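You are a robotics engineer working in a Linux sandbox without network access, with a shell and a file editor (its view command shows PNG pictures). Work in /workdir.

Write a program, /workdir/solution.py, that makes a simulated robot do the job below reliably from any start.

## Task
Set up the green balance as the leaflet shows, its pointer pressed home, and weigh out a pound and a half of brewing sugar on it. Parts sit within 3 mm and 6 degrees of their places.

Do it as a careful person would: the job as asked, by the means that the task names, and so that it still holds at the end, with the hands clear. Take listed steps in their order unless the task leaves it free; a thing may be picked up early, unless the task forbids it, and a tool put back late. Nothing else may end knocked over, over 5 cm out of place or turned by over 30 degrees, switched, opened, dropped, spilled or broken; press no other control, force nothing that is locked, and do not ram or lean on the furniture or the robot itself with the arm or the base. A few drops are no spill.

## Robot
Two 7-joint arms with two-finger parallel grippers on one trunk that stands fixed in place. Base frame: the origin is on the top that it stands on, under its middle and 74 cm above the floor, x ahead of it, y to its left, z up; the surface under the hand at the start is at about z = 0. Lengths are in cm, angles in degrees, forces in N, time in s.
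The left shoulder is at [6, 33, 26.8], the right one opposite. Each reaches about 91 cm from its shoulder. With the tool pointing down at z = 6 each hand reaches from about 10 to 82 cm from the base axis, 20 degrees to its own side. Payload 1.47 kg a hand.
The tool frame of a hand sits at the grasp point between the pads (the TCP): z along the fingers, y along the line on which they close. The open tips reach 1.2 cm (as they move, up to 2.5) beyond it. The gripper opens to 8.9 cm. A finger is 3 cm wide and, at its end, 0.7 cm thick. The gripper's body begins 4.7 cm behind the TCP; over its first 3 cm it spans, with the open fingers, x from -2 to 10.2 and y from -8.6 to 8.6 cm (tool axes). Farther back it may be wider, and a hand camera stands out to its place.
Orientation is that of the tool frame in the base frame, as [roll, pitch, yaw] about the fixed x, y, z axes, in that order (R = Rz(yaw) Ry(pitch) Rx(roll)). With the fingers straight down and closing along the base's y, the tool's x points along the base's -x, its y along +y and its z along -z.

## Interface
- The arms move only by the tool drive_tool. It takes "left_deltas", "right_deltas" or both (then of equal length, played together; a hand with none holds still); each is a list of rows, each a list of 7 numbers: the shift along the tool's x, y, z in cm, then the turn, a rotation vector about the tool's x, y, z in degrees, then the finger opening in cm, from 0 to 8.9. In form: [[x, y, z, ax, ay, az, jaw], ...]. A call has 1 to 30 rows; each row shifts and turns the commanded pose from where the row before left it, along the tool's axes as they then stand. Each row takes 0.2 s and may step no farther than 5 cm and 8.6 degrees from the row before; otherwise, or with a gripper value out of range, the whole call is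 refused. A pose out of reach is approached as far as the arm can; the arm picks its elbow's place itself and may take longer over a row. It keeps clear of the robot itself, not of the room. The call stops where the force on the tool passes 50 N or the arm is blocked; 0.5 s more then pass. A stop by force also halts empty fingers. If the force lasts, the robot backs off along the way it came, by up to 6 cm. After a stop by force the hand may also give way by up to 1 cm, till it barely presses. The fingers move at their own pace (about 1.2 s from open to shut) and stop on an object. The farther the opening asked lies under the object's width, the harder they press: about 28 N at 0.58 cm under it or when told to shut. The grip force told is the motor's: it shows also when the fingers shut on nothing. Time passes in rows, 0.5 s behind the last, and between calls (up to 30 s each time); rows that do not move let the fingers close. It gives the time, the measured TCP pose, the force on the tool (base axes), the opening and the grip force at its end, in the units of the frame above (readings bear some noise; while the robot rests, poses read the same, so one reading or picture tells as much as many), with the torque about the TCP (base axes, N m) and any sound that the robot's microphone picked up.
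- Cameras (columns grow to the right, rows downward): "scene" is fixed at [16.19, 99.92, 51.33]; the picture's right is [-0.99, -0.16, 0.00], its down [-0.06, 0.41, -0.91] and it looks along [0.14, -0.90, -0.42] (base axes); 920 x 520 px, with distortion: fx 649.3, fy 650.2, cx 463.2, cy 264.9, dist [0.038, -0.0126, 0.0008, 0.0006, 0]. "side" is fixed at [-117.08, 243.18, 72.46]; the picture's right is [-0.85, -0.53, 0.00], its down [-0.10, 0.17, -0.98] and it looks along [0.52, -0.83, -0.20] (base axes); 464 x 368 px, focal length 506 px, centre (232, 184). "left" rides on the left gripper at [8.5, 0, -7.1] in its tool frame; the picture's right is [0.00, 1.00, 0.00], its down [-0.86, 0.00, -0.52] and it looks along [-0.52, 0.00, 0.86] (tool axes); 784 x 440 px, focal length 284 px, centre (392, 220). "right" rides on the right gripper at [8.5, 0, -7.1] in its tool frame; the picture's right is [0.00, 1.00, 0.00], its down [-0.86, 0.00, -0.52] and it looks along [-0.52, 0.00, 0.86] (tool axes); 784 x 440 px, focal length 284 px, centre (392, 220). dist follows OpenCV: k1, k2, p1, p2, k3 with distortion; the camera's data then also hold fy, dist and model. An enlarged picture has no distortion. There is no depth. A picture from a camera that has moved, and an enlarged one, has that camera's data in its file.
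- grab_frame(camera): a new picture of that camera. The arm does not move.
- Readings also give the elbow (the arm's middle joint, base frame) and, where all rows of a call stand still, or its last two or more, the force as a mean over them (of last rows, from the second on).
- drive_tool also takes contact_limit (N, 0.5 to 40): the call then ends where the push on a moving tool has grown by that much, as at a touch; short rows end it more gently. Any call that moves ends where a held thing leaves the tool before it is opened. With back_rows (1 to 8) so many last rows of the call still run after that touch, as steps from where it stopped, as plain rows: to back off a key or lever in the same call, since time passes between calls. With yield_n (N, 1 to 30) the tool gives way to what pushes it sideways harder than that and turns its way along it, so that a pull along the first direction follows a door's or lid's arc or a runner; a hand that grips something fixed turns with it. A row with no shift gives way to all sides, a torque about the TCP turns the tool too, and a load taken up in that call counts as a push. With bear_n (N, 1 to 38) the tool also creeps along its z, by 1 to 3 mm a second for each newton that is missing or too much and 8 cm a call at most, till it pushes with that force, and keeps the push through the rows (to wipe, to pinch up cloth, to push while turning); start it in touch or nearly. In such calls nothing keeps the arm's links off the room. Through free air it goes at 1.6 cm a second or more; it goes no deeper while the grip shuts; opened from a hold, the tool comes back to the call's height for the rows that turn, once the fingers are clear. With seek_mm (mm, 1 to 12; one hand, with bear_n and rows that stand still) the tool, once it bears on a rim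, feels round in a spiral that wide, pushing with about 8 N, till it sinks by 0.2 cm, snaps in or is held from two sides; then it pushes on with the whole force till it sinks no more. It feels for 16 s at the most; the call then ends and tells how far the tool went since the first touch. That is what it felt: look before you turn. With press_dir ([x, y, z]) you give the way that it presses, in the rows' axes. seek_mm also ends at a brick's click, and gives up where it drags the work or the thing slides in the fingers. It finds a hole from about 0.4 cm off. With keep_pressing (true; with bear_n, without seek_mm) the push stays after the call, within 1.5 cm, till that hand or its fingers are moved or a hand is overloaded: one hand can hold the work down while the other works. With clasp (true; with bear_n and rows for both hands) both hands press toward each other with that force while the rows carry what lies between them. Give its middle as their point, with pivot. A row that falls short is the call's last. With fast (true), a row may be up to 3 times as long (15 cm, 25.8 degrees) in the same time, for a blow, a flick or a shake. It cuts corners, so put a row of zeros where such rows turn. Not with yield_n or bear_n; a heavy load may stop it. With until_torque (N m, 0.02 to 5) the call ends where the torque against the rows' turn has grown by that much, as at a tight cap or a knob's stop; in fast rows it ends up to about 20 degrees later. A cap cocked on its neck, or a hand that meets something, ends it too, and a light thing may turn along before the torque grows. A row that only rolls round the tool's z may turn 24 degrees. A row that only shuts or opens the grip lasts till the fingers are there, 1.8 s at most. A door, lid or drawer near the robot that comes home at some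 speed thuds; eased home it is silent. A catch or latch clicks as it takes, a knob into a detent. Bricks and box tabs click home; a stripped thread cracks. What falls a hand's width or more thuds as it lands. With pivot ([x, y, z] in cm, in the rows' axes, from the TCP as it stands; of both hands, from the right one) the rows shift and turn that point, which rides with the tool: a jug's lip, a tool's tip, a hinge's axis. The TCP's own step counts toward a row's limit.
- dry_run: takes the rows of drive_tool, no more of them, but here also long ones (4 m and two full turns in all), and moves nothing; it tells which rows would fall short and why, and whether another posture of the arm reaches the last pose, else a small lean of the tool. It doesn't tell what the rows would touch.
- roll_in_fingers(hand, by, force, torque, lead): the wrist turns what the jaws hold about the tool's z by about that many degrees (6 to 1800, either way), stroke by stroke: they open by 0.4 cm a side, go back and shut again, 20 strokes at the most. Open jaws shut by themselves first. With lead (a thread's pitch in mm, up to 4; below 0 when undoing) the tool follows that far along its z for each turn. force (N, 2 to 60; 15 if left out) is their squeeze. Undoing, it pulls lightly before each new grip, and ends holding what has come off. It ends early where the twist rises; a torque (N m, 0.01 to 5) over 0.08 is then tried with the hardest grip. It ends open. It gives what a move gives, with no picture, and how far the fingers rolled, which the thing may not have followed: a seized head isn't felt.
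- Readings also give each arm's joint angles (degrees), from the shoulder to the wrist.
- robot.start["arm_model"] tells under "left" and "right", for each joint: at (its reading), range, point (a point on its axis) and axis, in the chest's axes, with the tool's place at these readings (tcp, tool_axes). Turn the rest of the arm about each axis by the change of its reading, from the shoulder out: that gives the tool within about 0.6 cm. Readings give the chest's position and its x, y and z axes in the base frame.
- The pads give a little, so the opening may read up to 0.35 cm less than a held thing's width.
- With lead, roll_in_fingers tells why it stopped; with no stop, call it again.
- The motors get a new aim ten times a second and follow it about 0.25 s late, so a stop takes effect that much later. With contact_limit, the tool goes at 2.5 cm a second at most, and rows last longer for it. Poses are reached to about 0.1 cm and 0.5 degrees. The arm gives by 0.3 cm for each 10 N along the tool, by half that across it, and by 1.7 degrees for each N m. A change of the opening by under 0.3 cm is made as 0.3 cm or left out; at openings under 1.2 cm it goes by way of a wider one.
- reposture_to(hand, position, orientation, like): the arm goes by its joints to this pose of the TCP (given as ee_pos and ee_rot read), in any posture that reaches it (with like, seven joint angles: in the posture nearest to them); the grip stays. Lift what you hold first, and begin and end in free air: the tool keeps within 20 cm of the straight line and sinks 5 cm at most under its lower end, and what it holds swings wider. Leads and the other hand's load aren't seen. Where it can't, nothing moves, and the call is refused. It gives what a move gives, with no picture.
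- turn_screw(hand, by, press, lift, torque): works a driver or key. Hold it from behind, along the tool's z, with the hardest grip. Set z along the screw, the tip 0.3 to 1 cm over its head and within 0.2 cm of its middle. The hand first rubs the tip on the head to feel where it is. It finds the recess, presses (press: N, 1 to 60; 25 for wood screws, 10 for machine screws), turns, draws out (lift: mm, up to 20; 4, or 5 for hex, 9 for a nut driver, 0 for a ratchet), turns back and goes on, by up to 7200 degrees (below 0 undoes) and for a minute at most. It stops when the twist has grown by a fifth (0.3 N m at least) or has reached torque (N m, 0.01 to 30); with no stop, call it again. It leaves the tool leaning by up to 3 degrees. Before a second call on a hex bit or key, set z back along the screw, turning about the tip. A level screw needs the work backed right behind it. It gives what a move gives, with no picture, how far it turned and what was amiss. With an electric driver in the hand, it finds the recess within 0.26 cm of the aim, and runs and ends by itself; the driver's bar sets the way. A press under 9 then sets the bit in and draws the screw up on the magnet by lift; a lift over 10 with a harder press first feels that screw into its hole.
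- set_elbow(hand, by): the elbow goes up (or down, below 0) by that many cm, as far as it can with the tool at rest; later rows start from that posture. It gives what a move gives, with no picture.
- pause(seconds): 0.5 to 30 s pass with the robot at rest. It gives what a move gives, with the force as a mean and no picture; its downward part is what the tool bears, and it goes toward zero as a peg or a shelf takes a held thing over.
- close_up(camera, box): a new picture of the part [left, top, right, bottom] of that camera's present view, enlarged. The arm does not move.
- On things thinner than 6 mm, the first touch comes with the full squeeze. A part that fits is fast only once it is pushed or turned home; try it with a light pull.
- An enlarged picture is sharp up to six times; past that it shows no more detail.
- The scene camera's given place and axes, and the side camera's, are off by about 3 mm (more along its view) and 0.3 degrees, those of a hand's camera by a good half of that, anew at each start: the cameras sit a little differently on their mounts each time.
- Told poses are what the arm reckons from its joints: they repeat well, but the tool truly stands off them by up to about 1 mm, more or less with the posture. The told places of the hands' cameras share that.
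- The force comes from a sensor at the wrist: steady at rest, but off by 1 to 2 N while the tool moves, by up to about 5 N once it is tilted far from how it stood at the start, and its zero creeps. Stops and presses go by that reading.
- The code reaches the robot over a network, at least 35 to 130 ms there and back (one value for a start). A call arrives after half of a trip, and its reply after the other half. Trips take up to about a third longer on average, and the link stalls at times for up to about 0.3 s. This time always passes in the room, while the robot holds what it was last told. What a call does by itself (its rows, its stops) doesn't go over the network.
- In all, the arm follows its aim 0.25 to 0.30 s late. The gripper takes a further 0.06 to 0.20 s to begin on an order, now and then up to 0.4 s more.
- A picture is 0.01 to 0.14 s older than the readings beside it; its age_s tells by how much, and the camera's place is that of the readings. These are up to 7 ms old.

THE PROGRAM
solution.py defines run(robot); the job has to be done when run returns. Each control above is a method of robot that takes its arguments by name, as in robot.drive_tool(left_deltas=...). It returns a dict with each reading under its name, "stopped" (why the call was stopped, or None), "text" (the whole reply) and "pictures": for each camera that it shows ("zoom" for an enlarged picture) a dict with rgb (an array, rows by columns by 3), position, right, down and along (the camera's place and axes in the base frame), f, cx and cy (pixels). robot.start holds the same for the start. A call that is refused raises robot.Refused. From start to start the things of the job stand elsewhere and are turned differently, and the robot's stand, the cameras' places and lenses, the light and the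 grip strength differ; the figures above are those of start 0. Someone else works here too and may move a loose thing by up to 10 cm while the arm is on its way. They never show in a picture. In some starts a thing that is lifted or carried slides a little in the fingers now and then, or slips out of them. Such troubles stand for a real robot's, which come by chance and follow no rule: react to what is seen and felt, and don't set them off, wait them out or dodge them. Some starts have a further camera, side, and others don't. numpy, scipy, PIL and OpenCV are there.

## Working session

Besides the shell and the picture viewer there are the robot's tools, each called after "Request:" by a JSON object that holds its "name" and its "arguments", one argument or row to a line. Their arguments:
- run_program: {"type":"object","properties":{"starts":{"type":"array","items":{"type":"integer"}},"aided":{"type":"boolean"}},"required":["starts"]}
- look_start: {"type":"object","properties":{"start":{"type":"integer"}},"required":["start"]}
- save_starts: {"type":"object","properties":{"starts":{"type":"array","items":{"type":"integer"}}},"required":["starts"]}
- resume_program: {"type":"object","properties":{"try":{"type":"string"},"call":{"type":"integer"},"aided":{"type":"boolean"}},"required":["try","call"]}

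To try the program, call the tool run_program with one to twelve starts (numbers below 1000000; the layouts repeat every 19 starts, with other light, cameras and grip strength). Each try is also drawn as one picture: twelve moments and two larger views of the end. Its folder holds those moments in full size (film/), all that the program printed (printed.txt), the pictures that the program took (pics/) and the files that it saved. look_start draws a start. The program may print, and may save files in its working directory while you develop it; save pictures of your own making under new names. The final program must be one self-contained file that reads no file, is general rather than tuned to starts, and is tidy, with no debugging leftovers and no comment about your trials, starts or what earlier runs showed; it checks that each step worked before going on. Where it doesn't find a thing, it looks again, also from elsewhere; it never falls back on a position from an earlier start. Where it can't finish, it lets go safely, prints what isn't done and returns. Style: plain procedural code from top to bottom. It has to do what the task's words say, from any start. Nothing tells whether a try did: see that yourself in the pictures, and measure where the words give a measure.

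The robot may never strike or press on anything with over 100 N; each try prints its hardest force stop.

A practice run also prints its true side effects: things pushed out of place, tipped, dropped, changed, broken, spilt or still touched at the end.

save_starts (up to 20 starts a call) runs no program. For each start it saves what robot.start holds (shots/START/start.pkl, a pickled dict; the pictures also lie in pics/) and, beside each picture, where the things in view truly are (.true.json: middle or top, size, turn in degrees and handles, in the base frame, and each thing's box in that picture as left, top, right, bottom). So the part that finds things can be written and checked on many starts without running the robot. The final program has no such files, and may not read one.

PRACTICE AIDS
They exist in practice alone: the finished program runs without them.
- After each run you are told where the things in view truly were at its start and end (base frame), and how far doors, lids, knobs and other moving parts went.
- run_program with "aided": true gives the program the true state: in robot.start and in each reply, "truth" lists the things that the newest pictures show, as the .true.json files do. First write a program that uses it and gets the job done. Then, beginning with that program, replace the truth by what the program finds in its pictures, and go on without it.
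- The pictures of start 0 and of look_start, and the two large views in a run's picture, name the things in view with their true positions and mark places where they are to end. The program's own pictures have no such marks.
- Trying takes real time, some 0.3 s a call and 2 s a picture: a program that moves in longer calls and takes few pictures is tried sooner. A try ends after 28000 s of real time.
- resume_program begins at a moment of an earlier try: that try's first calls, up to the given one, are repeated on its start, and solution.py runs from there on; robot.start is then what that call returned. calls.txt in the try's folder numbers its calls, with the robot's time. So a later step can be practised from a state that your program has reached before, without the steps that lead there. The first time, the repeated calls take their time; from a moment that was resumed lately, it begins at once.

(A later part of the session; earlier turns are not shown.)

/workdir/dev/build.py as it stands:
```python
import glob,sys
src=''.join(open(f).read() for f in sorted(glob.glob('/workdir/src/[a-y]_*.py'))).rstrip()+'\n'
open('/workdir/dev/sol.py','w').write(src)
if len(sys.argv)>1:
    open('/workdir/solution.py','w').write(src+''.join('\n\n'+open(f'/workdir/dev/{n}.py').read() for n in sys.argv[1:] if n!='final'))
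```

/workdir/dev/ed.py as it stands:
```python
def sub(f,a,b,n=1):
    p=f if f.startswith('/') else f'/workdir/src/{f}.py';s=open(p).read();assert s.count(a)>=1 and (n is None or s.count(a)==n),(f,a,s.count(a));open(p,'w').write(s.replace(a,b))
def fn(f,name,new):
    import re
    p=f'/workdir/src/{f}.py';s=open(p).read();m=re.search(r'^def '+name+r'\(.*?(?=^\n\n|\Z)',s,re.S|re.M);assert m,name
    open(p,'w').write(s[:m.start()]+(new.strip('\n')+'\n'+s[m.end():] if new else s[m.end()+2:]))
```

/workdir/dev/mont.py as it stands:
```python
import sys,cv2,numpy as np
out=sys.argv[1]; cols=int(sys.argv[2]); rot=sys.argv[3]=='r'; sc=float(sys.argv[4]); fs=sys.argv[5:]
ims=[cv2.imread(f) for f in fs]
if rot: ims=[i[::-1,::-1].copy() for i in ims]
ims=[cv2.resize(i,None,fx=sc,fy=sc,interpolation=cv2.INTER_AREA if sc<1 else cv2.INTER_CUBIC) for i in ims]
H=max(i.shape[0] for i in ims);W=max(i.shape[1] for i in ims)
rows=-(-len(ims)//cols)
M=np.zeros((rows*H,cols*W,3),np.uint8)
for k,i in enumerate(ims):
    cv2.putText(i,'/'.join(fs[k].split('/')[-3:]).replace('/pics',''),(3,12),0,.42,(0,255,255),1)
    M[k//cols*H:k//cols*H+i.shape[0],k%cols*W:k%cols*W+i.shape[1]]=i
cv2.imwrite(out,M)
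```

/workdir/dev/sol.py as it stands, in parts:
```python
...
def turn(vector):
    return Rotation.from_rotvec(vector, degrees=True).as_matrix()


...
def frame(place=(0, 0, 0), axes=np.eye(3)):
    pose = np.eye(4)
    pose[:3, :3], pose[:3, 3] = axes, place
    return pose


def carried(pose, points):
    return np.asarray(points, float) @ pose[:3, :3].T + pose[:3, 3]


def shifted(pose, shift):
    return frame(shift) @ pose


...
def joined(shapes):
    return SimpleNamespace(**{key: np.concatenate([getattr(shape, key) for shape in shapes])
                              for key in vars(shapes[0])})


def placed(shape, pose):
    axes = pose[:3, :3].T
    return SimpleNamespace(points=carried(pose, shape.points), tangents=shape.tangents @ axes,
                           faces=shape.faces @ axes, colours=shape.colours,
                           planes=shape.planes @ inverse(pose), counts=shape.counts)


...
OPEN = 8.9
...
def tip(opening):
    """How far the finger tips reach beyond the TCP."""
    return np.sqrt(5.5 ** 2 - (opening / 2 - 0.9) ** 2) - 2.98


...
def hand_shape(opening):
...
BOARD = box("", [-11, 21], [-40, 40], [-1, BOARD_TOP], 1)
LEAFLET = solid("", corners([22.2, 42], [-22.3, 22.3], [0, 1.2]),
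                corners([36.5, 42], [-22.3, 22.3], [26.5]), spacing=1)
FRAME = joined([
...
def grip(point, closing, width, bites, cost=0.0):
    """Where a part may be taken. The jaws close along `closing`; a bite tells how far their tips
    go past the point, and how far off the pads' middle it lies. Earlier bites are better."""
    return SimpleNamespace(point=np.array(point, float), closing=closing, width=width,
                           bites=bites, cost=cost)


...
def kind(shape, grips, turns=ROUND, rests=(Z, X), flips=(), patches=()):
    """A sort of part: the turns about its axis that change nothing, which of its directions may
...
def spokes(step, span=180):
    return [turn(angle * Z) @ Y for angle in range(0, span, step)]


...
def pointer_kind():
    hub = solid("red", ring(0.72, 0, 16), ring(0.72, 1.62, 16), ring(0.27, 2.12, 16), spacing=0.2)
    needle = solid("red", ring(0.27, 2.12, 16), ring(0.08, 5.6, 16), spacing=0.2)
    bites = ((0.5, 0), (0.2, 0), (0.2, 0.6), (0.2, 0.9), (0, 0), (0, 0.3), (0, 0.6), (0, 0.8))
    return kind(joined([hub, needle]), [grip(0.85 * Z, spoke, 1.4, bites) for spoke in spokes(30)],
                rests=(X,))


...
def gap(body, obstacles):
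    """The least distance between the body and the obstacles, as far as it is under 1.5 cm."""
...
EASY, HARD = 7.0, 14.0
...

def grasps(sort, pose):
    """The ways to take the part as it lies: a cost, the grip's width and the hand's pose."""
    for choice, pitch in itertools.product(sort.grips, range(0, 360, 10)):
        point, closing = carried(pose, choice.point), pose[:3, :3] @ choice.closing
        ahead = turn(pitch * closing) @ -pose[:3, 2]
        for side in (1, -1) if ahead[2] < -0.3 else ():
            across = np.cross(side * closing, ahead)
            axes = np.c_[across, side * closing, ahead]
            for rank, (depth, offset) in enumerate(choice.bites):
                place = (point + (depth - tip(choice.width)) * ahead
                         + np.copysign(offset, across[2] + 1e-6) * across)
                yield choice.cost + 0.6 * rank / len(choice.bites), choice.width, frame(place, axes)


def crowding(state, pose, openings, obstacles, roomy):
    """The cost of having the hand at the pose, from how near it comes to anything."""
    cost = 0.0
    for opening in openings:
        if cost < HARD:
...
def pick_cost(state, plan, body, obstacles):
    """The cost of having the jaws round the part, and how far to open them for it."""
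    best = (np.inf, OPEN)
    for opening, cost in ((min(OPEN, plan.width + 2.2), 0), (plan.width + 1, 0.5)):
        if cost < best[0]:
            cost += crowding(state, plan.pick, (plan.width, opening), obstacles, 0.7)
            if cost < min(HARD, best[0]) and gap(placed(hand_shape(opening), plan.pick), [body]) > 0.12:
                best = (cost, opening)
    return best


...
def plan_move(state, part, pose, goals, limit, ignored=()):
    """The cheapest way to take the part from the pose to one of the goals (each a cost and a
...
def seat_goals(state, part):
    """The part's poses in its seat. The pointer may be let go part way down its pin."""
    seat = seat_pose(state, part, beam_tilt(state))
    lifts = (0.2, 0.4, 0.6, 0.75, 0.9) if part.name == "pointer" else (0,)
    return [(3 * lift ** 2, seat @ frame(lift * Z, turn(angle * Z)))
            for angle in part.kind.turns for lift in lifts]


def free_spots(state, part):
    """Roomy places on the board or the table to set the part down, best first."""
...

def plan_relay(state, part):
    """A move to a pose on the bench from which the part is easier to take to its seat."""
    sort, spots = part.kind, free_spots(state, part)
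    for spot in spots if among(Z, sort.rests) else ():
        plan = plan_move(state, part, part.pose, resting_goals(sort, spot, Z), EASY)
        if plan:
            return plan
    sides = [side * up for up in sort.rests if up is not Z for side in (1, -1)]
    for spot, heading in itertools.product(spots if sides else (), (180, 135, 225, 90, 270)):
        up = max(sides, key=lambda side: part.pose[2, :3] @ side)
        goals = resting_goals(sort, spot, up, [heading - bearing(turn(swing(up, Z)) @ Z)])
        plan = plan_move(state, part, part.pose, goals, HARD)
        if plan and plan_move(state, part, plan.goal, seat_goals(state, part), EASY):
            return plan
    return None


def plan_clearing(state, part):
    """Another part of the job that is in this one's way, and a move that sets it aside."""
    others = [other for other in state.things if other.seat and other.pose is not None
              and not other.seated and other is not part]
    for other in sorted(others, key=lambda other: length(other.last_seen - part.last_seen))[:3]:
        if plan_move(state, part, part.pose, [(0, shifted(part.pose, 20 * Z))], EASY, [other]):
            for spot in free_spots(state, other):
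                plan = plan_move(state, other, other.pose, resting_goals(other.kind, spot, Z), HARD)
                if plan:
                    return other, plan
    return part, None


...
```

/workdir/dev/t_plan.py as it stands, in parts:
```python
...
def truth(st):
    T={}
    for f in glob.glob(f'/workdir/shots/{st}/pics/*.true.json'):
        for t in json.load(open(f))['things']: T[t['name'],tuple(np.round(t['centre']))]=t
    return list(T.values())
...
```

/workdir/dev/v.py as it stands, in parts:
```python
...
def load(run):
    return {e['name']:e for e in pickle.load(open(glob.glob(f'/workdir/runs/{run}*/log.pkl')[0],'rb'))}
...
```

View /workdir/pics/m1.png

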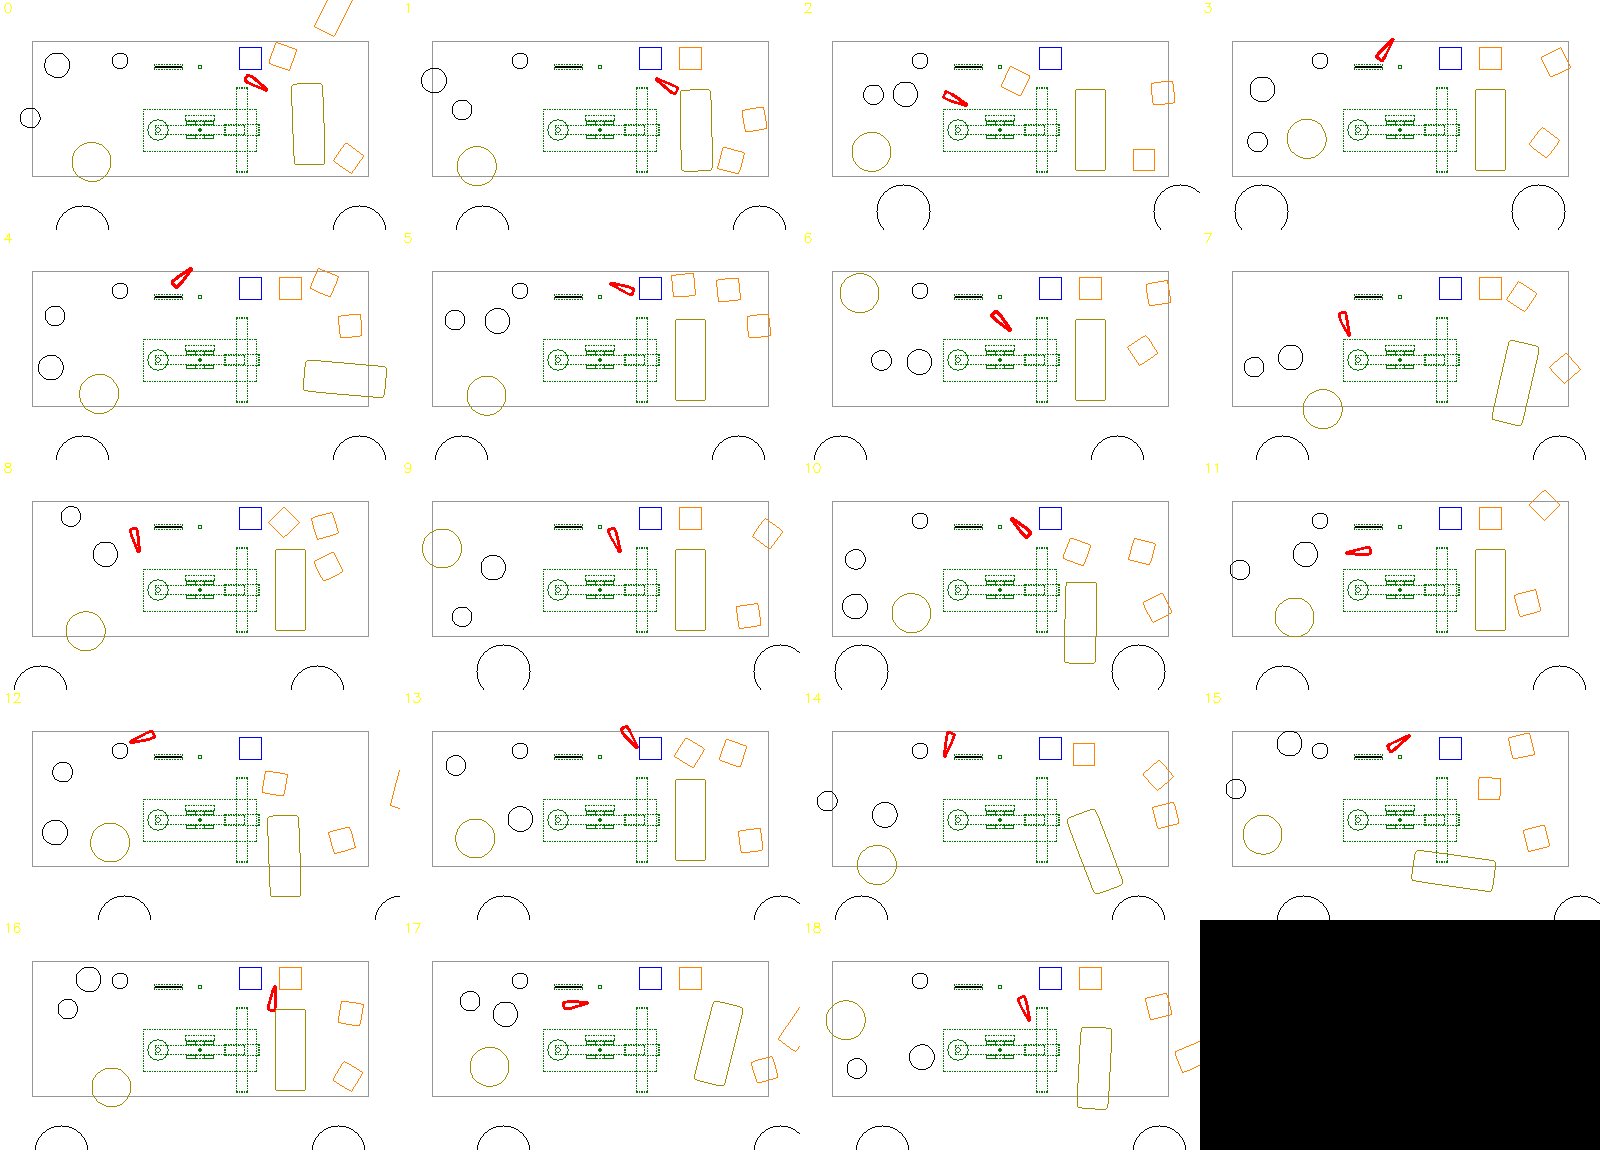

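```bash
cd /workdir/dev; python - <<'E'
from ed import *
sub('b_things','''    return kind(joined([hub, needle]), [grip(0.85 * Z, spoke, 1.4, bites) for spoke in spokes(30)],
                rests=(X,))''','''    grips = [grip(z * Z, spoke, width, bites, cost) for spoke in spokes(30)
             for z, width, cost in ((0.85, 1.4, 0), (3.0, 0.45, 1), (3.9, 0.45, 1.5))]
    return kind(joined([hub, needle]), grips, rests=(X,))''')
sub('g_plan','''    best = (np.inf, OPEN)
    for opening, cost in''','''    best = (np.inf, OPEN)
    if gap(placed(hand_shape(plan.width), plan.pick), [body]) < -0.15:
        return best
    for opening, cost in''')
import json,glob
for f in glob.glob('/workdir/shots/13/pics/*.true.json')[:2]:
    for t in json.load(open(f))['things']:
        if t['name'] in('balance leaflet','red pointer','grey work board'): print(t)
E
(timeout 560 python t_plan.py 0 1 2 3 4 5 6 7 8 9 > /tmp/p1.txt 2>&1 &) ; sleep 2; timeout 560 python t_plan.py 10 11 12 13 14 15 16 17 18; cat /tmp/p1.txt
```

```text
{'name': 'red pointer', 'centre': [50.1, 2.8, 1.6], 'size': [1.4, 1.4, 5.6], 'yaw': -145.0, 'tilt': 90, 'foot_top_z': [0.9, 2.3], 'box': [146, 140, 169, 146]}
{'name': 'grey work board', 'centre': [35.5, 10.0, 1.1], 'size': [80.0, 32.0, 2.1], 'yaw': -90.0, 'tilt': 0, 'foot_top_z': [0.0, 2.1], 'box': [35, 72, 341, 357]}
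{'name': 'red pointer', 'centre': [50.1, 2.8, 1.6], 'size': [1.4, 1.4, 5.6], 'yaw': -145.0, 'tilt': 90, 'foot_top_z': [0.9, 2.3], 'box': [413, 276, 444, 285]}
{'name': 'grey work board', 'centre': [35.5, 10.0, 1.1], 'size': [80.0, 32.0, 2.1], 'yaw': -90.0, 'tilt': 0, 'foot_top_z': [0.0, 2.1], 'box': [226, 231, 637, 532]}
== 10
pointer 3s l 5.9 w0.5 o2.7 pick lean 40@46 cam -134 place lean 50@-105 cam -105 z7.55 in [0. 0. 4.] up [0. 0. 4.]
pan 0s r 2.1 w0.4 o2.6 pick lean 10@-1 cam 179 place lean 10@-0 cam 180 z9.60 in [0. 0. 4.] up [0. 0. 4.]
== 11
pointer 1s l 3.9 w0.5 o2.7 pick lean 40@95 cam -85 place lean 50@-105 cam -105 z7.55 in [0. 0. 4.] up [0. 0. 4.]
== 12
pointer 1s l 3.9 w0.5 o2.7 pick lean 40@110 cam 110 place lean 50@-105 cam 75 z7.55 in [0. 0. 4.] up [0. 0. 4.]
third pack 0s None
   relay 0s r 3.6 w5.3 o7.5 pick lean 20@165 cam -15 place lean 70@60 cam 60 z0.00 in [0. 0. 4.] up [0. 0. 4.] [ 42.5 -33.    0. ]
== 13
pointer 3s None
   relay 69s None None
   clear pointer None
== 14
pointer 5s l 4.8 w0.5 o1.4 pick lean 50@164 cam -16 place lean 40@-120 cam -120 z7.55 in [0. 0. 4.] up [0. 0. 4.]
== 15
pointer 4s l 7.1 w0.5 o2.7 pick lean 20@-56 cam 124 place lean 70@-105 cam -105 z7.55 in [0. 0. 4.] up [0. 0. 4.]
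   relay 3s l 2.7 w1.4 o2.4 pick lean 10@-56 cam 124 place lean 10@-180 cam -0 z0.73 in [0. 0. 4.] up [0. 0. 4.] [61.3  46.    0.73]
pan 0s r 1.6 w7.4 o8.9 pick lean 10@-98 cam 82 place lean 10@180 cam -0 z9.60 in [0. 0. 4.] up [0. 0. 4.]
== 16
pointer 4s None
   relay 4s r 9.0 w0.5 o2.7 pick lean 20@172 cam -8 place lean 20@-0 cam -180 z0.73 in [0. 0. 4.] up [0. 0. 4.] [ 59.3  -34.     0.73]
== 17
pointer 6s l 4.2 w0.5 o2.7 pick lean 40@-82 cam 98 place lean 50@-105 cam -105 z7.55 in [0. 0. 4.] up [0. 0. 4.]
third pack 0s None
   relay 0s r 3.0 w5.3 o7.5 pick lean 20@-35 cam -35 place lean 70@135 cam -45 z0.00 in [0. 0. 4.] up [0. 0. 4.] [ 42.5 -38.    0. ]
== 18
pointer 3s None
   relay 61s None None
   clear pointer None
third pack 0s r 3.5 w5.3 o7.5 pick lean 70@111 cam -69 place lean 20@-0 cam -0 z10.00 in [0. 0. 4.] up [0. 0. 4.]
== 0
pointer 1s r 4.7 w0.5 o1.4 pick lean 50@-121 cam 59 place lean 40@135 cam 135 z7.55 in [-2. -3.  3.] up [0. 0. 4.]
third pack 0s None
   relay 0s r 4.8 w5.3 o7.5 pick lean 20@-27 cam -27 place lean 70@-135 cam 45 z0.00 in [0. 0. 4.] up [0. 0. 4.] [ 58.5 -31.    0. ]
== 1
pointer 3s None
   relay 4s r 8.9 w0.5 o1.4 pick lean 40@-121 cam 59 place lean 40@-0 cam -180 z1.63 in [-2. -3.  4.] up [0. 0. 4.] [ 49.3  -29.     1.63]
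== 2
pointer 4s None
   relay 3s l 0.8 w1.4 o2.4 pick lean 0@7 cam 63 place lean 0@-90 cam -0 z0.73 in [0. 0. 4.] up [0. 0. 4.] [54.3  42.    0.73]
== 3
pointer 8s None
   relay 3s l 3.3 w1.4 o3.6 pick lean 10@145 cam -35 place lean 10@-0 cam -180 z0.73 in [0. 0. 4.] up [0. 0. 4.] [54.3  32.    0.73]
pan 0s r 1.5 w7.4 o8.9 pick lean 0@-180 cam 180 place lean 0@-180 cam 180 z9.60 in [0. 0. 4.] up [0. 0. 4.]
== 4
pointer 9s r 12.5 w1.4 o2.4 pick lean 20@-47 cam 133 place lean 70@150 cam 150 z8.25 in [0. 0. 4.] up [0. 0. 4.]
   relay 5s l 3.4 w1.4 o3.6 pick lean 10@133 cam 133 place lean 10@-0 cam 0 z0.73 in [0. 0. 4.] up [0. 0. 4.] [59.3  37.    0.73]
== 5
pointer 1s r 5.4 w0.5 o2.7 pick lean 20@68 cam 68 place lean 70@150 cam -30 z7.55 in [0. 0. 4.] up [0. 0. 4.]
== 6
pointer 3s None
   relay 7s r 2.2 w1.4 o3.6 pick lean 10@-136 cam 44 place lean 10@-180 cam -0 z0.73 in [0. 0. 4.] up [0. 0. 4.] [ 61.3  -39.     0.73]
== 7
pointer 10s r 10.9 w1.4 o3.6 pick lean 20@-163 cam 17 place lean 70@150 cam 150 z8.25 in [0. 0. 4.] up [0. 0. 4.]
   relay 2s l 0.1 w1.4 o3.6 pick lean 0@-95 cam 17 place lean 0@-90 cam -0 z1.63 in [0. 0. 4.] up [0. 0. 4.] [45.3  37.    1.63]
== 8
pointer 2s l 4.7 w0.5 o2.7 pick lean 30@-167 cam 13 place lean 60@-150 cam -150 z7.55 in [0. 0. 4.] up [0. 0. 4.]
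== 9
pointer 3s None
   relay 2s r 2.9 w0.5 o1.4 pick lean 10@21 cam 21 place lean 10@-0 cam 0 z0.73 in [0. 0. 4.] up [0. 0. 4.] [ 56.3  -24.     0.73]
```

```bash
cd /workdir/dev; python - <<'E'
from t_plan import *
for st in range(19):
    for t in truth(st):
        if 'leaflet' in t['name']: print(st,t['centre'],t['size'],t['yaw'],t['tilt'],t['foot_top_z'])
E
cd ..; python dev/mont.py pics/m1.png 1 n 1 shots/13/pics/000_scene.png; python - <<'E'
import cv2,glob,json,numpy as np
ims=[]
for st in (13,3,4,12,15,14):
    f=f'/workdir/shots/{st}/pics/000_scene'
    t=[t for t in json.load(open(f+'.true.json'))['things'] if 'leaflet' in t['name']]
    if not t: continue
    b=t[0]['box'];im=cv2.imread(f+'.png')[max(0,b[1]-10):b[3]+20,max(0,b[0]-20):b[2]+40];ims.append(cv2.resize(im,(520,480),interpolation=cv2.INTER_CUBIC))
cv2.imwrite('/workdir/pics/m1.png',np.hstack(ims[:3]))
E
```

```text
1 [62.9, 6.2, 13.3] [42.0, 19.3, 26.5] -89.0 0 [0.0, 26.5]
2 [57.5, 10.0, 13.3] [42.0, 19.3, 26.5] -90.0 0 [0.0, 26.5]
3 [57.5, 0.0, 13.3] [42.0, 19.3, 26.5] -90.0 0 [0.0, 26.5]
5 [62.5, 0.0, 13.3] [42.0, 19.3, 26.5] -90.0 0 [0.0, 26.5]
7 [63.3, 5.9, 13.3] [42.0, 19.3, 26.5] -89.0 0 [0.0, 26.5]
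8 [62.5, -5.0, 13.3] [42.0, 19.3, 26.5] -90.0 0 [0.0, 26.5]
9 [58.2, 9.3, 13.3] [42.0, 19.3, 26.5] -89.0 0 [0.0, 26.5]
10 [58.2, 1.1, 13.3] [42.0, 19.3, 26.5] -90.0 0 [0.0, 26.5]
11 [62.5, 5.0, 13.3] [42.0, 19.3, 26.5] -90.0 0 [0.0, 26.5]
12 [63.0, 15.8, 13.3] [42.0, 19.3, 26.5] -90.0 0 [0.0, 26.5]
```

View /workdir/pics/m1.png

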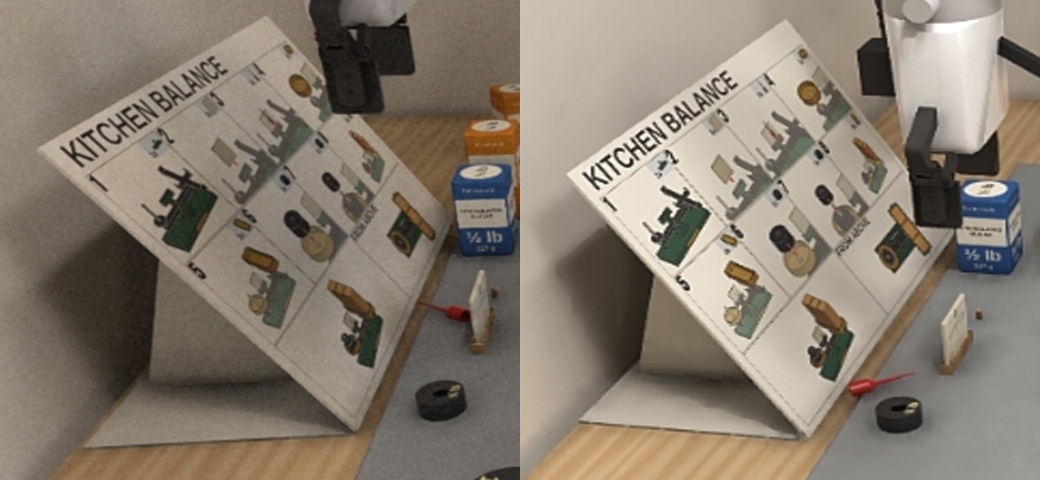

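```bash
cd /workdir/dev; python - <<'E'
from ed import *
sub('b_things','[0, 1.2]),','[0, 0.4]),')
sub('b_things','[36.5, 42]','[40.3, 42]')
sub('b_things','''    bites = ((0.5, 0), (0.2, 0), (0.2, 0.6), (0.2, 0.9), (0, 0), (0, 0.3), (0, 0.6), (0, 0.8))
    grips = [grip(z * Z, spoke, width, bites, cost) for spoke in spokes(30)
             for z, width, cost in ((0.85, 1.4, 0), (3.0, 0.45, 1), (3.9, 0.45, 1.5))]
''','''    bites = ((0.5, 0), (0.2, 0), (0.4, 0.9), (0.2, 0.6), (0.2, 0.9), (0, 0), (0, 0.3), (0, 0.6),
             (0, 0.8), (0.3, 1.5))
    grips = [grip(z * Z, turn(roll * Z) @ Y, width, bites, cost + abs(roll) / 30)
             for roll in (0, 10, -10, 20, -20, 45, -45, 90)
             for z, width, cost in ((0.85, 1.4, 0), (3.0, 0.45, 1), (3.9, 0.45, 1.5))]
    grips.append(grip(2.8 * Z, Z, 5.6, ((0.55, 0), (0.5, 0.8)), 3))
''')
fn('g_plan','grasps','''
def grasps(sort, pose):
    """The ways to take the part as it lies, with the finger tips above its underside: a cost, the
    grip's width and the hand's pose."""
    floor = carried(pose, sort.shape.points)[:, 2].min()
    for choice in sort.grips:
        point, closing = carried(pose, choice.point), pose[:3, :3] @ choice.closing
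        aheads = turn(np.outer(range(0, 360, 10), closing)) @ pose[:3, 0 if choice.closing is Z else 2]
        for ahead, side in itertools.product(aheads[aheads[:, 2] < -0.3], (1, -1)):
            across = np.cross(side * closing, ahead)
            axes = np.column_stack([across, side * closing, ahead])
            sag = 1.35 * abs(across[2]) + (choice.width / 2 + 1) * abs(closing[2])
            for rank, (depth, offset) in enumerate(choice.bites):
                tips = point + depth * ahead + np.copysign(offset, across[2] + 1e-6) * across
                if tips[2] - sag > floor:
                    yield (choice.cost + 0.6 * rank / len(choice.bites), choice.width,
                           frame(tips - tip(choice.width) * ahead, axes))
''')
sub('g_plan','''def plan_relay(state, part):
    """A move to a pose on the bench from which the part is easier to take to its seat."""
    sort, spots = part.kind, free_spots(state, part)
''','''def can_lift(state, part, limit, ignored=()):
    return plan_move(state, part, part.pose, [(0, shifted(part.pose, 20 * Z))], limit, ignored)


def plan_relay(state, part):
    """A move to a pose on the bench from which the part is easier to take to its seat."""
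    sort, spots = part.kind, free_spots(state, part) if can_lift(state, part, HARD) else []
''')
sub('g_plan','''        if plan_move(state, part, part.pose, [(0, shifted(part.pose, 20 * Z))], EASY, [other]):''','''        if can_lift(state, part, EASY, [other]):''')
sub('g_plan','(0.2, 0.4, 0.6, 0.75, 0.9)','(0.2, 0.6, 0.85)')
E
(timeout 560 python t_plan.py 0 1 2 3 4 5 6 7 8 9 > /tmp/p1.txt 2>&1 &) ; sleep 2; timeout 560 python t_plan.py 10 11 12 13 14 15 16 17 18; sleep 20; cat /tmp/p1.txt
```

```text
== 10
pointer 1s r 5.1 w0.5 o2.7 pick lean 22@72 cam 42 place lean 70@140 cam -40 z7.55 in [0. 0. 4.] up [0. 0. 4.]
pan 0s r 2.1 w0.4 o2.6 pick lean 10@-1 cam 179 place lean 10@-0 cam 180 z9.60 in [0. 0. 4.] up [0. 0. 4.]
== 11
pointer 1s l 3.9 w0.5 o2.7 pick lean 40@95 cam -85 place lean 50@-105 cam -105 z7.55 in [0. 0. 4.] up [0. 0. 4.]
== 12
pointer 1s l 3.9 w0.5 o2.7 pick lean 40@110 cam 110 place lean 50@-105 cam 75 z7.55 in [0. 0. 4.] up [0. 0. 4.]
third pack 0s None
   relay 0s r 3.6 w5.3 o7.5 pick lean 20@165 cam -15 place lean 70@60 cam 60 z0.00 in [0. 0. 4.] up [0. 0. 4.] [ 42.5 -33.    0. ]
== 13
pointer 2s None
   relay 5s l 8.4 w1.4 o2.4 pick lean 14@80 cam -147 place lean 14@45 cam 178 z0.73 in [0. 0. 4.] up [0. 0. 4.] [ 61.3  -26.     0.73]
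== 14
pointer 2s l 4.4 w0.5 o2.7 pick lean 40@164 cam -16 place lean 50@-150 cam -150 z7.55 in [0. 0. 4.] up [0. 0. 4.]
== 15
pointer 3s l 6.8 w0.5 o2.7 pick lean 20@-56 cam 124 place lean 70@-105 cam -105 z7.55 in [0. 0. 4.] up [0. 0. 4.]
pan 0s r 1.6 w7.4 o8.9 pick lean 10@-98 cam 82 place lean 10@180 cam -0 z9.60 in [0. 0. 4.] up [0. 0. 4.]
== 16
pointer 2s None
   relay 6s r 6.4 w0.5 o2.7 pick lean 22@-162 cam 168 place lean 22@26 cam -4 z0.73 in [-2. -1.  5.] up [0. 0. 4.] [ 59.3  -34.     0.73]
== 17
pointer 3s l 4.3 w0.5 o2.7 pick lean 40@-82 cam 98 place lean 50@-105 cam -105 z7.55 in [0. 0. 4.] up [0. 0. 4.]
third pack 0s None
   relay 0s r 3.0 w5.3 o7.5 pick lean 20@-35 cam -35 place lean 70@135 cam -45 z0.00 in [0. 0. 4.] up [0. 0. 4.] [ 42.5 -38.    0. ]
== 18
pointer 2s None
   relay 3s r 3.7 w1.4 o2.4 pick lean 10@110 cam 20 place lean 10@90 cam -0 z0.73 in [-0.  1.  5.] up [0. 0. 4.] [ 59.3  -29.     0.73]
third pack 0s r 3.5 w5.3 o7.5 pick lean 70@111 cam -69 place lean 20@-0 cam -0 z10.00 in [0. 0. 4.] up [0. 0. 4.]
== 0
pointer 1s r 4.7 w0.5 o1.4 pick lean 50@-121 cam 59 place lean 40@135 cam 135 z7.55 in [-2. -3.  3.] up [0. 0. 4.]
third pack 0s None
   relay 0s r 4.8 w5.3 o7.5 pick lean 20@-27 cam -27 place lean 70@-135 cam 45 z0.00 in [0. 0. 4.] up [0. 0. 4.] [ 58.5 -31.    0. ]
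== 1
pointer 2s None
   relay 3s r 4.0 w1.4 o2.4 pick lean 14@-166 cam -119 place lean 14@-45 cam 2 z1.63 in [-1. -0.  5.] up [0. 0. 4.] [ 49.3  -29.     1.63]
== 2
pointer 3s None
   relay 2s l 0.7 w1.4 o3.6 pick lean 0@-84 cam 63 place lean 0@-90 cam -0 z0.73 in [0. 0. 4.] up [0. 0. 4.] [54.3  42.    0.73]
== 3
pointer 1s r 7.0 w0.5 o2.7 pick lean 22@-61 cam 149 place lean 70@145 cam 145 z7.55 in [0. 0. 4.] up [0. 0. 4.]
pan 0s r 1.5 w7.4 o8.9 pick lean 0@-180 cam 180 place lean 0@-180 cam 180 z9.60 in [0. 0. 4.] up [0. 0. 4.]
== 4
pointer 1s r 7.4 w0.5 o2.7 pick lean 22@-73 cam 137 place lean 70@160 cam 160 z7.55 in [0. 0. 4.] up [0. 0. 4.]
   relay 2s l 3.2 w1.4 o3.6 pick lean 10@133 cam 133 place lean 10@-0 cam 0 z0.73 in [0. 0. 4.] up [0. 0. 4.] [59.3  37.    0.73]
== 5
pointer 1s r 5.2 w0.5 o2.7 pick lean 22@94 cam 64 place lean 70@140 cam -40 z7.55 in [0. 0. 4.] up [0. 0. 4.]
== 6
pointer 4s None
   relay 2s r 2.1 w1.4 o3.6 pick lean 10@-136 cam 44 place lean 10@-180 cam -0 z0.73 in [0. 0. 4.] up [0. 0. 4.] [ 61.3  -39.     0.73]
== 7
pointer 6s l 10.8 w0.5 o1.4 pick lean 28@154 cam -156 place lean 70@-115 cam 65 z7.55 in [0. 0. 4.] up [0. 0. 4.]
   relay 1s l 0.1 w1.4 o3.6 pick lean 0@-142 cam 17 place lean 0@-90 cam -0 z1.63 in [0. 0. 4.] up [0. 0. 4.] [45.3  37.    1.63]
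== 8
pointer 2s l 4.7 w0.5 o2.7 pick lean 30@-167 cam 13 place lean 60@-150 cam -150 z7.55 in [0. 0. 4.] up [0. 0. 4.]
== 9
pointer 3s None
   relay 2s r 1.3 w1.4 o3.6 pick lean 14@156 cam 23 place lean 14@135 cam 2 z0.73 in [0. 0. 4.] up [0. 0. 4.] [ 56.3  -24.     0.73]
```

```bash
cd /workdir; python dev/build.py dbg
```

```text
(no output)
```

Request:
{"name": "run_program", "arguments": {
  "starts": [38,43,44,49,51],
  "aided": true
}}

```text
start 38: the program ran to its end; ended at 14 s after 12 calls; force stops 0; side effects: none; picture: runs/011_start38/film.png
truly, at the start (base frame, cm): scale plate middle [45.5, 12.5, 3.8], turned -90.0 degrees; round weight dish middle [22.9, 30.8, 1.8], turned 178.0 degrees; long brass pan middle [31.9, -20.8, 2.4], turned 92.0 degrees; one-pound weight middle [45.9, 39.0, 2.1], turned 12.0 degrees; half-pound weight middle [33.4, 45.4, 1.8], turned 142.0 degrees; half-pound brewing sugar pack middle [59.2, -27.3, 2.7], turned -27.0 degrees; half-pound brewing sugar pack middle [23.8, -30.4, 6.8], turned -35.0 degrees; half-pound brewing sugar pack middle [48.0, -14.7, 6.8], turned -109.0 degrees; red pointer middle [41.5, -8.5, 1.6], turned -121.0 degrees; weight spike middle [30.5, 15.0, 8.8], turned to -0.0 degrees (shut -5.0, open 5.0); pan cradle middle [30.5, -5.0, 8.5], turned to -0.0 degrees (shut -5.0, open 5.0); quarter-pound weight middle [47.0, 24.0, 1.8], turned -90.0 degrees; balance beam middle [30.5, 5.0, 6.7], turned to 0.0 degrees (shut -4.0, open 4.0); half-pound granulated sugar pack middle [47.5, -7.0, 5.7], turned -90.0 degrees; balance leaflet middle [62.5, 5.0, 13.3], turned -90.0 degrees; kitchen balance middle [30.5, 5.0, 5.3], turned -90.0 degrees
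truly, at the end (base frame, cm): scale plate middle [45.5, 12.5, 3.8], turned -90.0 degrees; round weight dish middle [22.9, 30.8, 1.8], turned 178.0 degrees; long brass pan middle [31.9, -20.8, 2.4], turned 92.0 degrees; one-pound weight middle [45.9, 39.0, 2.1], turned 12.0 degrees; half-pound weight middle [33.4, 45.4, 1.8], turned 142.0 degrees; half-pound brewing sugar pack middle [59.2, -27.3, 2.7], turned -27.0 degrees; half-pound brewing sugar pack middle [23.8, -30.4, 6.8], turned -35.0 degrees; half-pound brewing sugar pack middle [48.0, -14.7, 6.8], turned -109.0 degrees; red pointer middle [41.5, -8.5, 1.6], turned -121.0 degrees; weight spike middle [30.5, 15.0, 8.8], turned to -0.0 degrees (shut -5.0, open 5.0); half-pound granulated sugar pack middle [47.5, -7.0, 5.7], turned -90.0 degrees; quarter-pound weight middle [47.0, 24.0, 1.8], turned -90.0 degrees; balance leaflet middle [62.5, 5.0, 13.3], turned -90.0 degrees
truly, parts that move: weight spike turns from -5 (shut) to 5 (open) degrees: -0 at the start, -0 to -0 on the way, -0 at the end; pan cradle turns from -5 (shut) to 5 (open) degrees: -0 at the start, -0 to -0 on the way, -0 at the end; balance beam turns from -4 (shut) to 4 (open) degrees: 0 at the start, 0 to 0 on the way, 0 at the end
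Not done: the balance was not found, so nothing is set up.

start 43: the program ran to its end; ended at 942 s after 438 calls; force stops 0; side effects: pressed on wallx- with the arm or base; picture: runs/011_start43/film.png
truly, at the start (base frame, cm): scale plate middle [45.5, 7.5, 3.8], turned -90.0 degrees; round weight dish middle [22.0, 27.0, 1.8], turned 101.0 degrees; long brass pan middle [30.5, -21.5, 2.4], turned -90.0 degrees; one-pound weight middle [39.8, 24.4, 2.1], turned 69.0 degrees; half-pound weight middle [40.0, 34.5, 1.9], turned 77.0 degrees; half-pound brewing sugar pack middle [47.2, -30.6, 6.8], turned 95.0 degrees; half-pound brewing sugar pack middle [38.6, -37.8, 6.8], turned -85.0 degrees; half-pound brewing sugar pack middle [48.3, -19.9, 6.8], turned -175.0 degrees; red pointer middle [47.7, -5.2, 1.6], turned 68.0 degrees; pan cradle middle [30.5, -10.0, 8.5], turned to -0.0 degrees (shut -5.0, open 5.0); half-pound granulated sugar pack middle [47.5, -12.0, 5.7], turned -90.0 degrees; weight spike middle [30.5, 10.0, 8.8], turned to -0.0 degrees (shut -5.0, open 5.0); balance beam middle [30.5, 0.0, 6.7], turned to 0.0 degrees (shut -4.0, open 4.0); kitchen balance middle [30.5, 0.0, 5.3], turned -90.0 degrees; grey work board middle [35.5, 0.0, 1.1], turned -90.0 degrees; quarter-pound weight middle [47.0, 19.0, 1.8], turned -90.0 degrees
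truly, at the end (base frame, cm): scale plate middle [33.3, 0.0, 11.3], turned -90.0 degrees; round weight dish middle [30.6, 10.0, 9.8], turned 55.0 degrees; long brass pan middle [30.5, -9.9, 10.4], turned -90.0 degrees; one-pound weight middle [30.6, 10.0, 10.6], turned 42.0 degrees; half-pound weight middle [30.6, 10.1, 12.8], turned 27.0 degrees; half-pound brewing sugar pack middle [24.5, -9.9, 15.2], turned -180.0 degrees; half-pound brewing sugar pack middle [36.4, -10.0, 15.2], turned 0.0 degrees; half-pound brewing sugar pack middle [30.6, -10.0, 15.2], turned -89.0 degrees; red pointer middle [30.5, 0.0, 10.1], turned 115.0 degrees; weight spike middle [30.5, 10.0, 8.8], turned to 0.2 degrees (shut -5.0, open 5.0); quarter-pound weight middle [47.0, 19.0, 1.8], turned -90.0 degrees; pan cradle middle [30.5, -10.0, 8.4], turned to 0.2 degrees (shut -5.0, open 5.0); half-pound granulated sugar pack middle [47.5, -12.0, 5.7], turned -90.0 degrees; balance beam middle [30.5, 0.0, 6.7], turned to -0.2 degrees (shut -4.0, open 4.0); kitchen balance middle [30.5, 0.0, 5.3], turned -90.0 degrees; grey work board middle [35.5, 0.0, 1.1], turned -90.0 degrees
truly, parts that move: pan cradle turns from -5 (shut) to 5 (open) degrees: -0 at the start, -4 to 4 on the way, 0.2 at the end; weight spike turns from -5 (shut) to 5 (open) degrees: -0 at the start, -4 to 4 on the way, 0.2 at the end; balance beam turns from -4 (shut) to 4 (open) degrees: 0 at the start, -4 to 4 on the way, -0.2 at the end
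The balance is set up and the sugar weighed out.

start 44: the program ran to its end; ended at 1084 s after 497 calls; force stops 0; side effects: none; picture: runs/011_start44/film.png
truly, at the start (base frame, cm): scale plate middle [45.5, 2.5, 3.8], turned -90.0 degrees; round weight dish middle [46.4, 28.4, 1.8], turned -174.0 degrees; long brass pan middle [30.5, -26.5, 2.4], turned -90.0 degrees; one-pound weight middle [30.0, 14.2, 2.1], turned -120.0 degrees; half-pound weight middle [30.4, 23.2, 1.9], turned 148.0 degrees; half-pound brewing sugar pack middle [32.8, -39.0, 6.8], turned -147.0 degrees; half-pound brewing sugar pack middle [46.4, -42.7, 6.8], turned -171.0 degrees; half-pound brewing sugar pack middle [47.5, -26.5, 6.8], turned -90.0 degrees; red pointer middle [39.6, -5.5, 1.6], turned -136.0 degrees; weight spike middle [30.5, 5.0, 8.8], turned to 0.0 degrees (shut -5.0, open 5.0); quarter-pound weight middle [47.0, 14.0, 1.8], turned -90.0 degrees; pan cradle middle [30.5, -15.0, 8.5], turned to 0.0 degrees (shut -5.0, open 5.0); balance leaflet middle [62.5, -5.0, 13.3], turned -90.0 degrees; balance beam middle [30.5, -5.0, 6.7], turned to -0.0 degrees (shut -4.0, open 4.0); half-pound granulated sugar pack middle [47.5, -17.0, 5.7], turned -90.0 degrees; grey work board middle [35.5, -5.0, 1.1], turned -90.0 degrees
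truly, at the end (base frame, cm): scale plate middle [33.3, -5.0, 11.3], turned -89.0 degrees; round weight dish middle [30.5, 5.1, 9.8], turned 154.0 degrees; long brass pan middle [30.5, -14.9, 10.3], turned -90.0 degrees; one-pound weight middle [30.6, 5.0, 10.6], turned -130.0 degrees; half-pound weight middle [30.5, 5.1, 12.9], turned 117.0 degrees; half-pound brewing sugar pack middle [36.5, -15.0, 15.1], turned -91.0 degrees; half-pound brewing sugar pack middle [30.7, -14.9, 15.1], turned -90.0 degrees; half-pound brewing sugar pack middle [24.5, -15.0, 15.1], turned -90.0 degrees; red pointer middle [30.5, -5.0, 10.1], turned 165.0 degrees; weight spike middle [30.5, 5.0, 8.8], turned to 0.4 degrees (shut -5.0, open 5.0); quarter-pound weight middle [47.0, 14.0, 1.8], turned -90.0 degrees; pan cradle middle [30.5, -15.0, 8.4], turned to 0.4 degrees (shut -5.0, open 5.0); half-pound granulated sugar pack middle [47.5, -17.0, 5.7], turned -90.0 degrees; balance beam middle [30.5, -5.0, 6.7], turned to -0.4 degrees (shut -4.0, open 4.0); kitchen balance middle [30.5, -5.0, 5.3], turned -90.0 degrees; grey work board middle [35.5, -5.0, 1.1], turned -90.0 degrees
truly, parts that move: weight spike turns from -5 (shut) to 5 (open) degrees: 0 at the start, -4 to 4 on the way, 0.4 at the end; pan cradle turns from -5 (shut) to 5 (open) degrees: 0 at the start, -4 to 4 on the way, 0.4 at the end; balance beam turns from -4 (shut) to 4 (open) degrees: -0 at the start, -4 to 4 on the way, -0.4 at the end
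The balance is set up and the sugar weighed out.

start 49: the program ran to its end; ended at 925 s after 433 calls; force stops 0; side effects: none; picture: runs/011_start49/film.png
truly, at the start (base frame, cm): scale plate middle [45.5, 12.5, 3.8], turned -90.0 degrees; round weight dish middle [24.0, 30.1, 1.8], turned -18.0 degrees; long brass pan middle [30.5, -16.5, 2.4], turned -90.0 degrees; one-pound weight middle [39.0, 27.5, 2.1], turned -90.0 degrees; half-pound weight middle [35.3, 43.1, 1.9], turned 62.0 degrees; half-pound brewing sugar pack middle [50.7, -29.4, 6.8], turned 134.0 degrees; half-pound brewing sugar pack middle [27.4, -25.4, 6.8], turned 105.0 degrees; half-pound brewing sugar pack middle [47.5, -16.5, 6.8], turned -90.0 degrees; red pointer middle [39.6, 14.9, 1.6], turned 95.0 degrees; weight spike middle [30.5, 15.0, 8.8], turned to 0.0 degrees (shut -5.0, open 5.0); quarter-pound weight middle [47.0, 24.0, 1.8], turned -90.0 degrees; pan cradle middle [30.5, -5.0, 8.5], turned to 0.0 degrees (shut -5.0, open 5.0); balance beam middle [30.5, 5.0, 6.7], turned to 0.0 degrees (shut -4.0, open 4.0); half-pound granulated sugar pack middle [47.5, -7.0, 5.7], turned -90.0 degrees; kitchen balance middle [30.5, 5.0, 5.3], turned -90.0 degrees; grey work board middle [35.5, 5.0, 1.1], turned -90.0 degrees
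truly, at the end (base frame, cm): scale plate middle [33.3, 5.0, 11.3], turned -89.0 degrees; round weight dish middle [30.5, 15.0, 9.8], turned -62.0 degrees; long brass pan middle [30.5, -5.0, 10.4], turned -91.0 degrees; one-pound weight middle [30.6, 15.1, 10.6], turned -120.0 degrees; half-pound weight middle [30.6, 15.0, 12.8], turned 7.0 degrees; half-pound brewing sugar pack middle [24.5, -5.0, 15.2], turned 180.0 degrees; half-pound brewing sugar pack middle [36.5, -5.1, 15.2], turned 90.0 degrees; half-pound brewing sugar pack middle [30.5, -5.0, 15.2], turned -90.0 degrees; red pointer middle [30.5, 5.0, 10.1], turned -136.0 degrees; pan cradle middle [30.5, -5.0, 8.5], turned to 0.1 degrees (shut -5.0, open 5.0); weight spike middle [30.5, 15.0, 8.8], turned to 0.1 degrees (shut -5.0, open 5.0); quarter-pound weight middle [47.0, 24.0, 1.8], turned -90.0 degrees; half-pound granulated sugar pack middle [47.5, -7.0, 5.7], turned -90.0 degrees; balance beam middle [30.5, 5.0, 6.7], turned to -0.1 degrees (shut -4.0, open 4.0); kitchen balance middle [30.5, 5.0, 5.3], turned -90.0 degrees; grey work board middle [35.5, 5.0, 1.1], turned -90.0 degrees
truly, parts that move: weight spike turns from -5 (shut) to 5 (open) degrees: 0 at the start, -4 to 4 on the way, 0.1 at the end; pan cradle turns from -5 (shut) to 5 (open) degrees: 0 at the start, -4 to 4 on the way, 0.1 at the end; balance beam turns from -4 (shut) to 4 (open) degrees: 0 at the start, -4 to 4 on the way, -0.1 at the end
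The balance is set up and the sugar weighed out.

start 51: the program ran to its end; ended at 1321 s after 594 calls; force stops 0; side effects: none; picture: runs/011_start51/film.png
truly, at the start (base frame, cm): scale plate middle [45.5, 17.5, 3.8], turned -90.0 degrees; round weight dish middle [26.1, 39.7, 1.8], turned -81.0 degrees; long brass pan middle [30.5, -11.5, 2.4], turned -90.0 degrees; one-pound weight middle [30.7, 29.0, 2.1], turned -118.0 degrees; half-pound weight middle [43.5, 44.3, 1.9], turned -41.0 degrees; half-pound brewing sugar pack middle [25.6, -25.9, 6.8], turned -173.0 degrees; half-pound brewing sugar pack middle [46.4, -21.7, 6.8], turned -19.0 degrees; half-pound brewing sugar pack middle [46.5, -11.3, 6.8], turned 149.0 degrees; red pointer middle [50.1, 2.8, 1.6], turned -145.0 degrees; weight spike middle [30.5, 20.0, 8.8], turned to -0.0 degrees (shut -5.0, open 5.0); balance beam middle [30.5, 10.0, 6.7], turned to 0.0 degrees (shut -4.0, open 4.0); pan cradle middle [30.5, 0.0, 8.5], turned to -0.0 degrees (shut -5.0, open 5.0); quarter-pound weight middle [47.0, 29.0, 1.8], turned -90.0 degrees; half-pound granulated sugar pack middle [47.5, -2.0, 5.7], turned -90.0 degrees; kitchen balance middle [30.5, 10.0, 5.3], turned -90.0 degrees; grey work board middle [35.5, 10.0, 1.1], turned -90.0 degrees
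truly, at the end (base frame, cm): scale plate middle [33.3, 10.0, 11.3], turned -90.0 degrees; round weight dish middle [30.5, 20.0, 9.8], turned -125.0 degrees; long brass pan middle [30.6, -0.1, 10.3], turned -90.0 degrees; one-pound weight middle [30.5, 20.0, 10.6], turned -138.0 degrees; half-pound weight middle [30.5, 20.0, 12.9], turned -15.0 degrees; half-pound brewing sugar pack middle [36.6, 0.1, 15.1], turned -179.0 degrees; half-pound brewing sugar pack middle [24.6, 0.1, 15.1], turned 0.0 degrees; half-pound brewing sugar pack middle [30.6, 0.1, 15.1], turned -179.0 degrees; red pointer middle [30.5, 10.0, 10.1], turned -176.0 degrees; pan cradle middle [30.5, 0.0, 8.4], turned to 0.4 degrees (shut -5.0, open 5.0); half-pound granulated sugar pack middle [47.5, -2.0, 5.7], turned -90.0 degrees; weight spike middle [30.5, 20.0, 8.8], turned to 0.4 degrees (shut -5.0, open 5.0); quarter-pound weight middle [47.0, 29.0, 1.8], turned -90.0 degrees; balance beam middle [30.5, 10.0, 6.7], turned to -0.4 degrees (shut -4.0, open 4.0); kitchen balance middle [30.5, 10.0, 5.3], turned -90.0 degrees; grey work board middle [35.5, 10.0, 1.1], turned -90.0 degrees
truly, parts that move: weight spike turns from -5 (shut) to 5 (open) degrees: -0 at the start, -4 to 4 on the way, 0.4 at the end; balance beam turns from -4 (shut) to 4 (open) degrees: 0 at the start, -4 to 4 on the way, -0.4 at the end; pan cradle turns from -5 (shut) to 5 (open) degrees: -0 at the start, -4 to 4 on the way, 0.4 at the end
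The balance is set up and the sugar weighed out.
```

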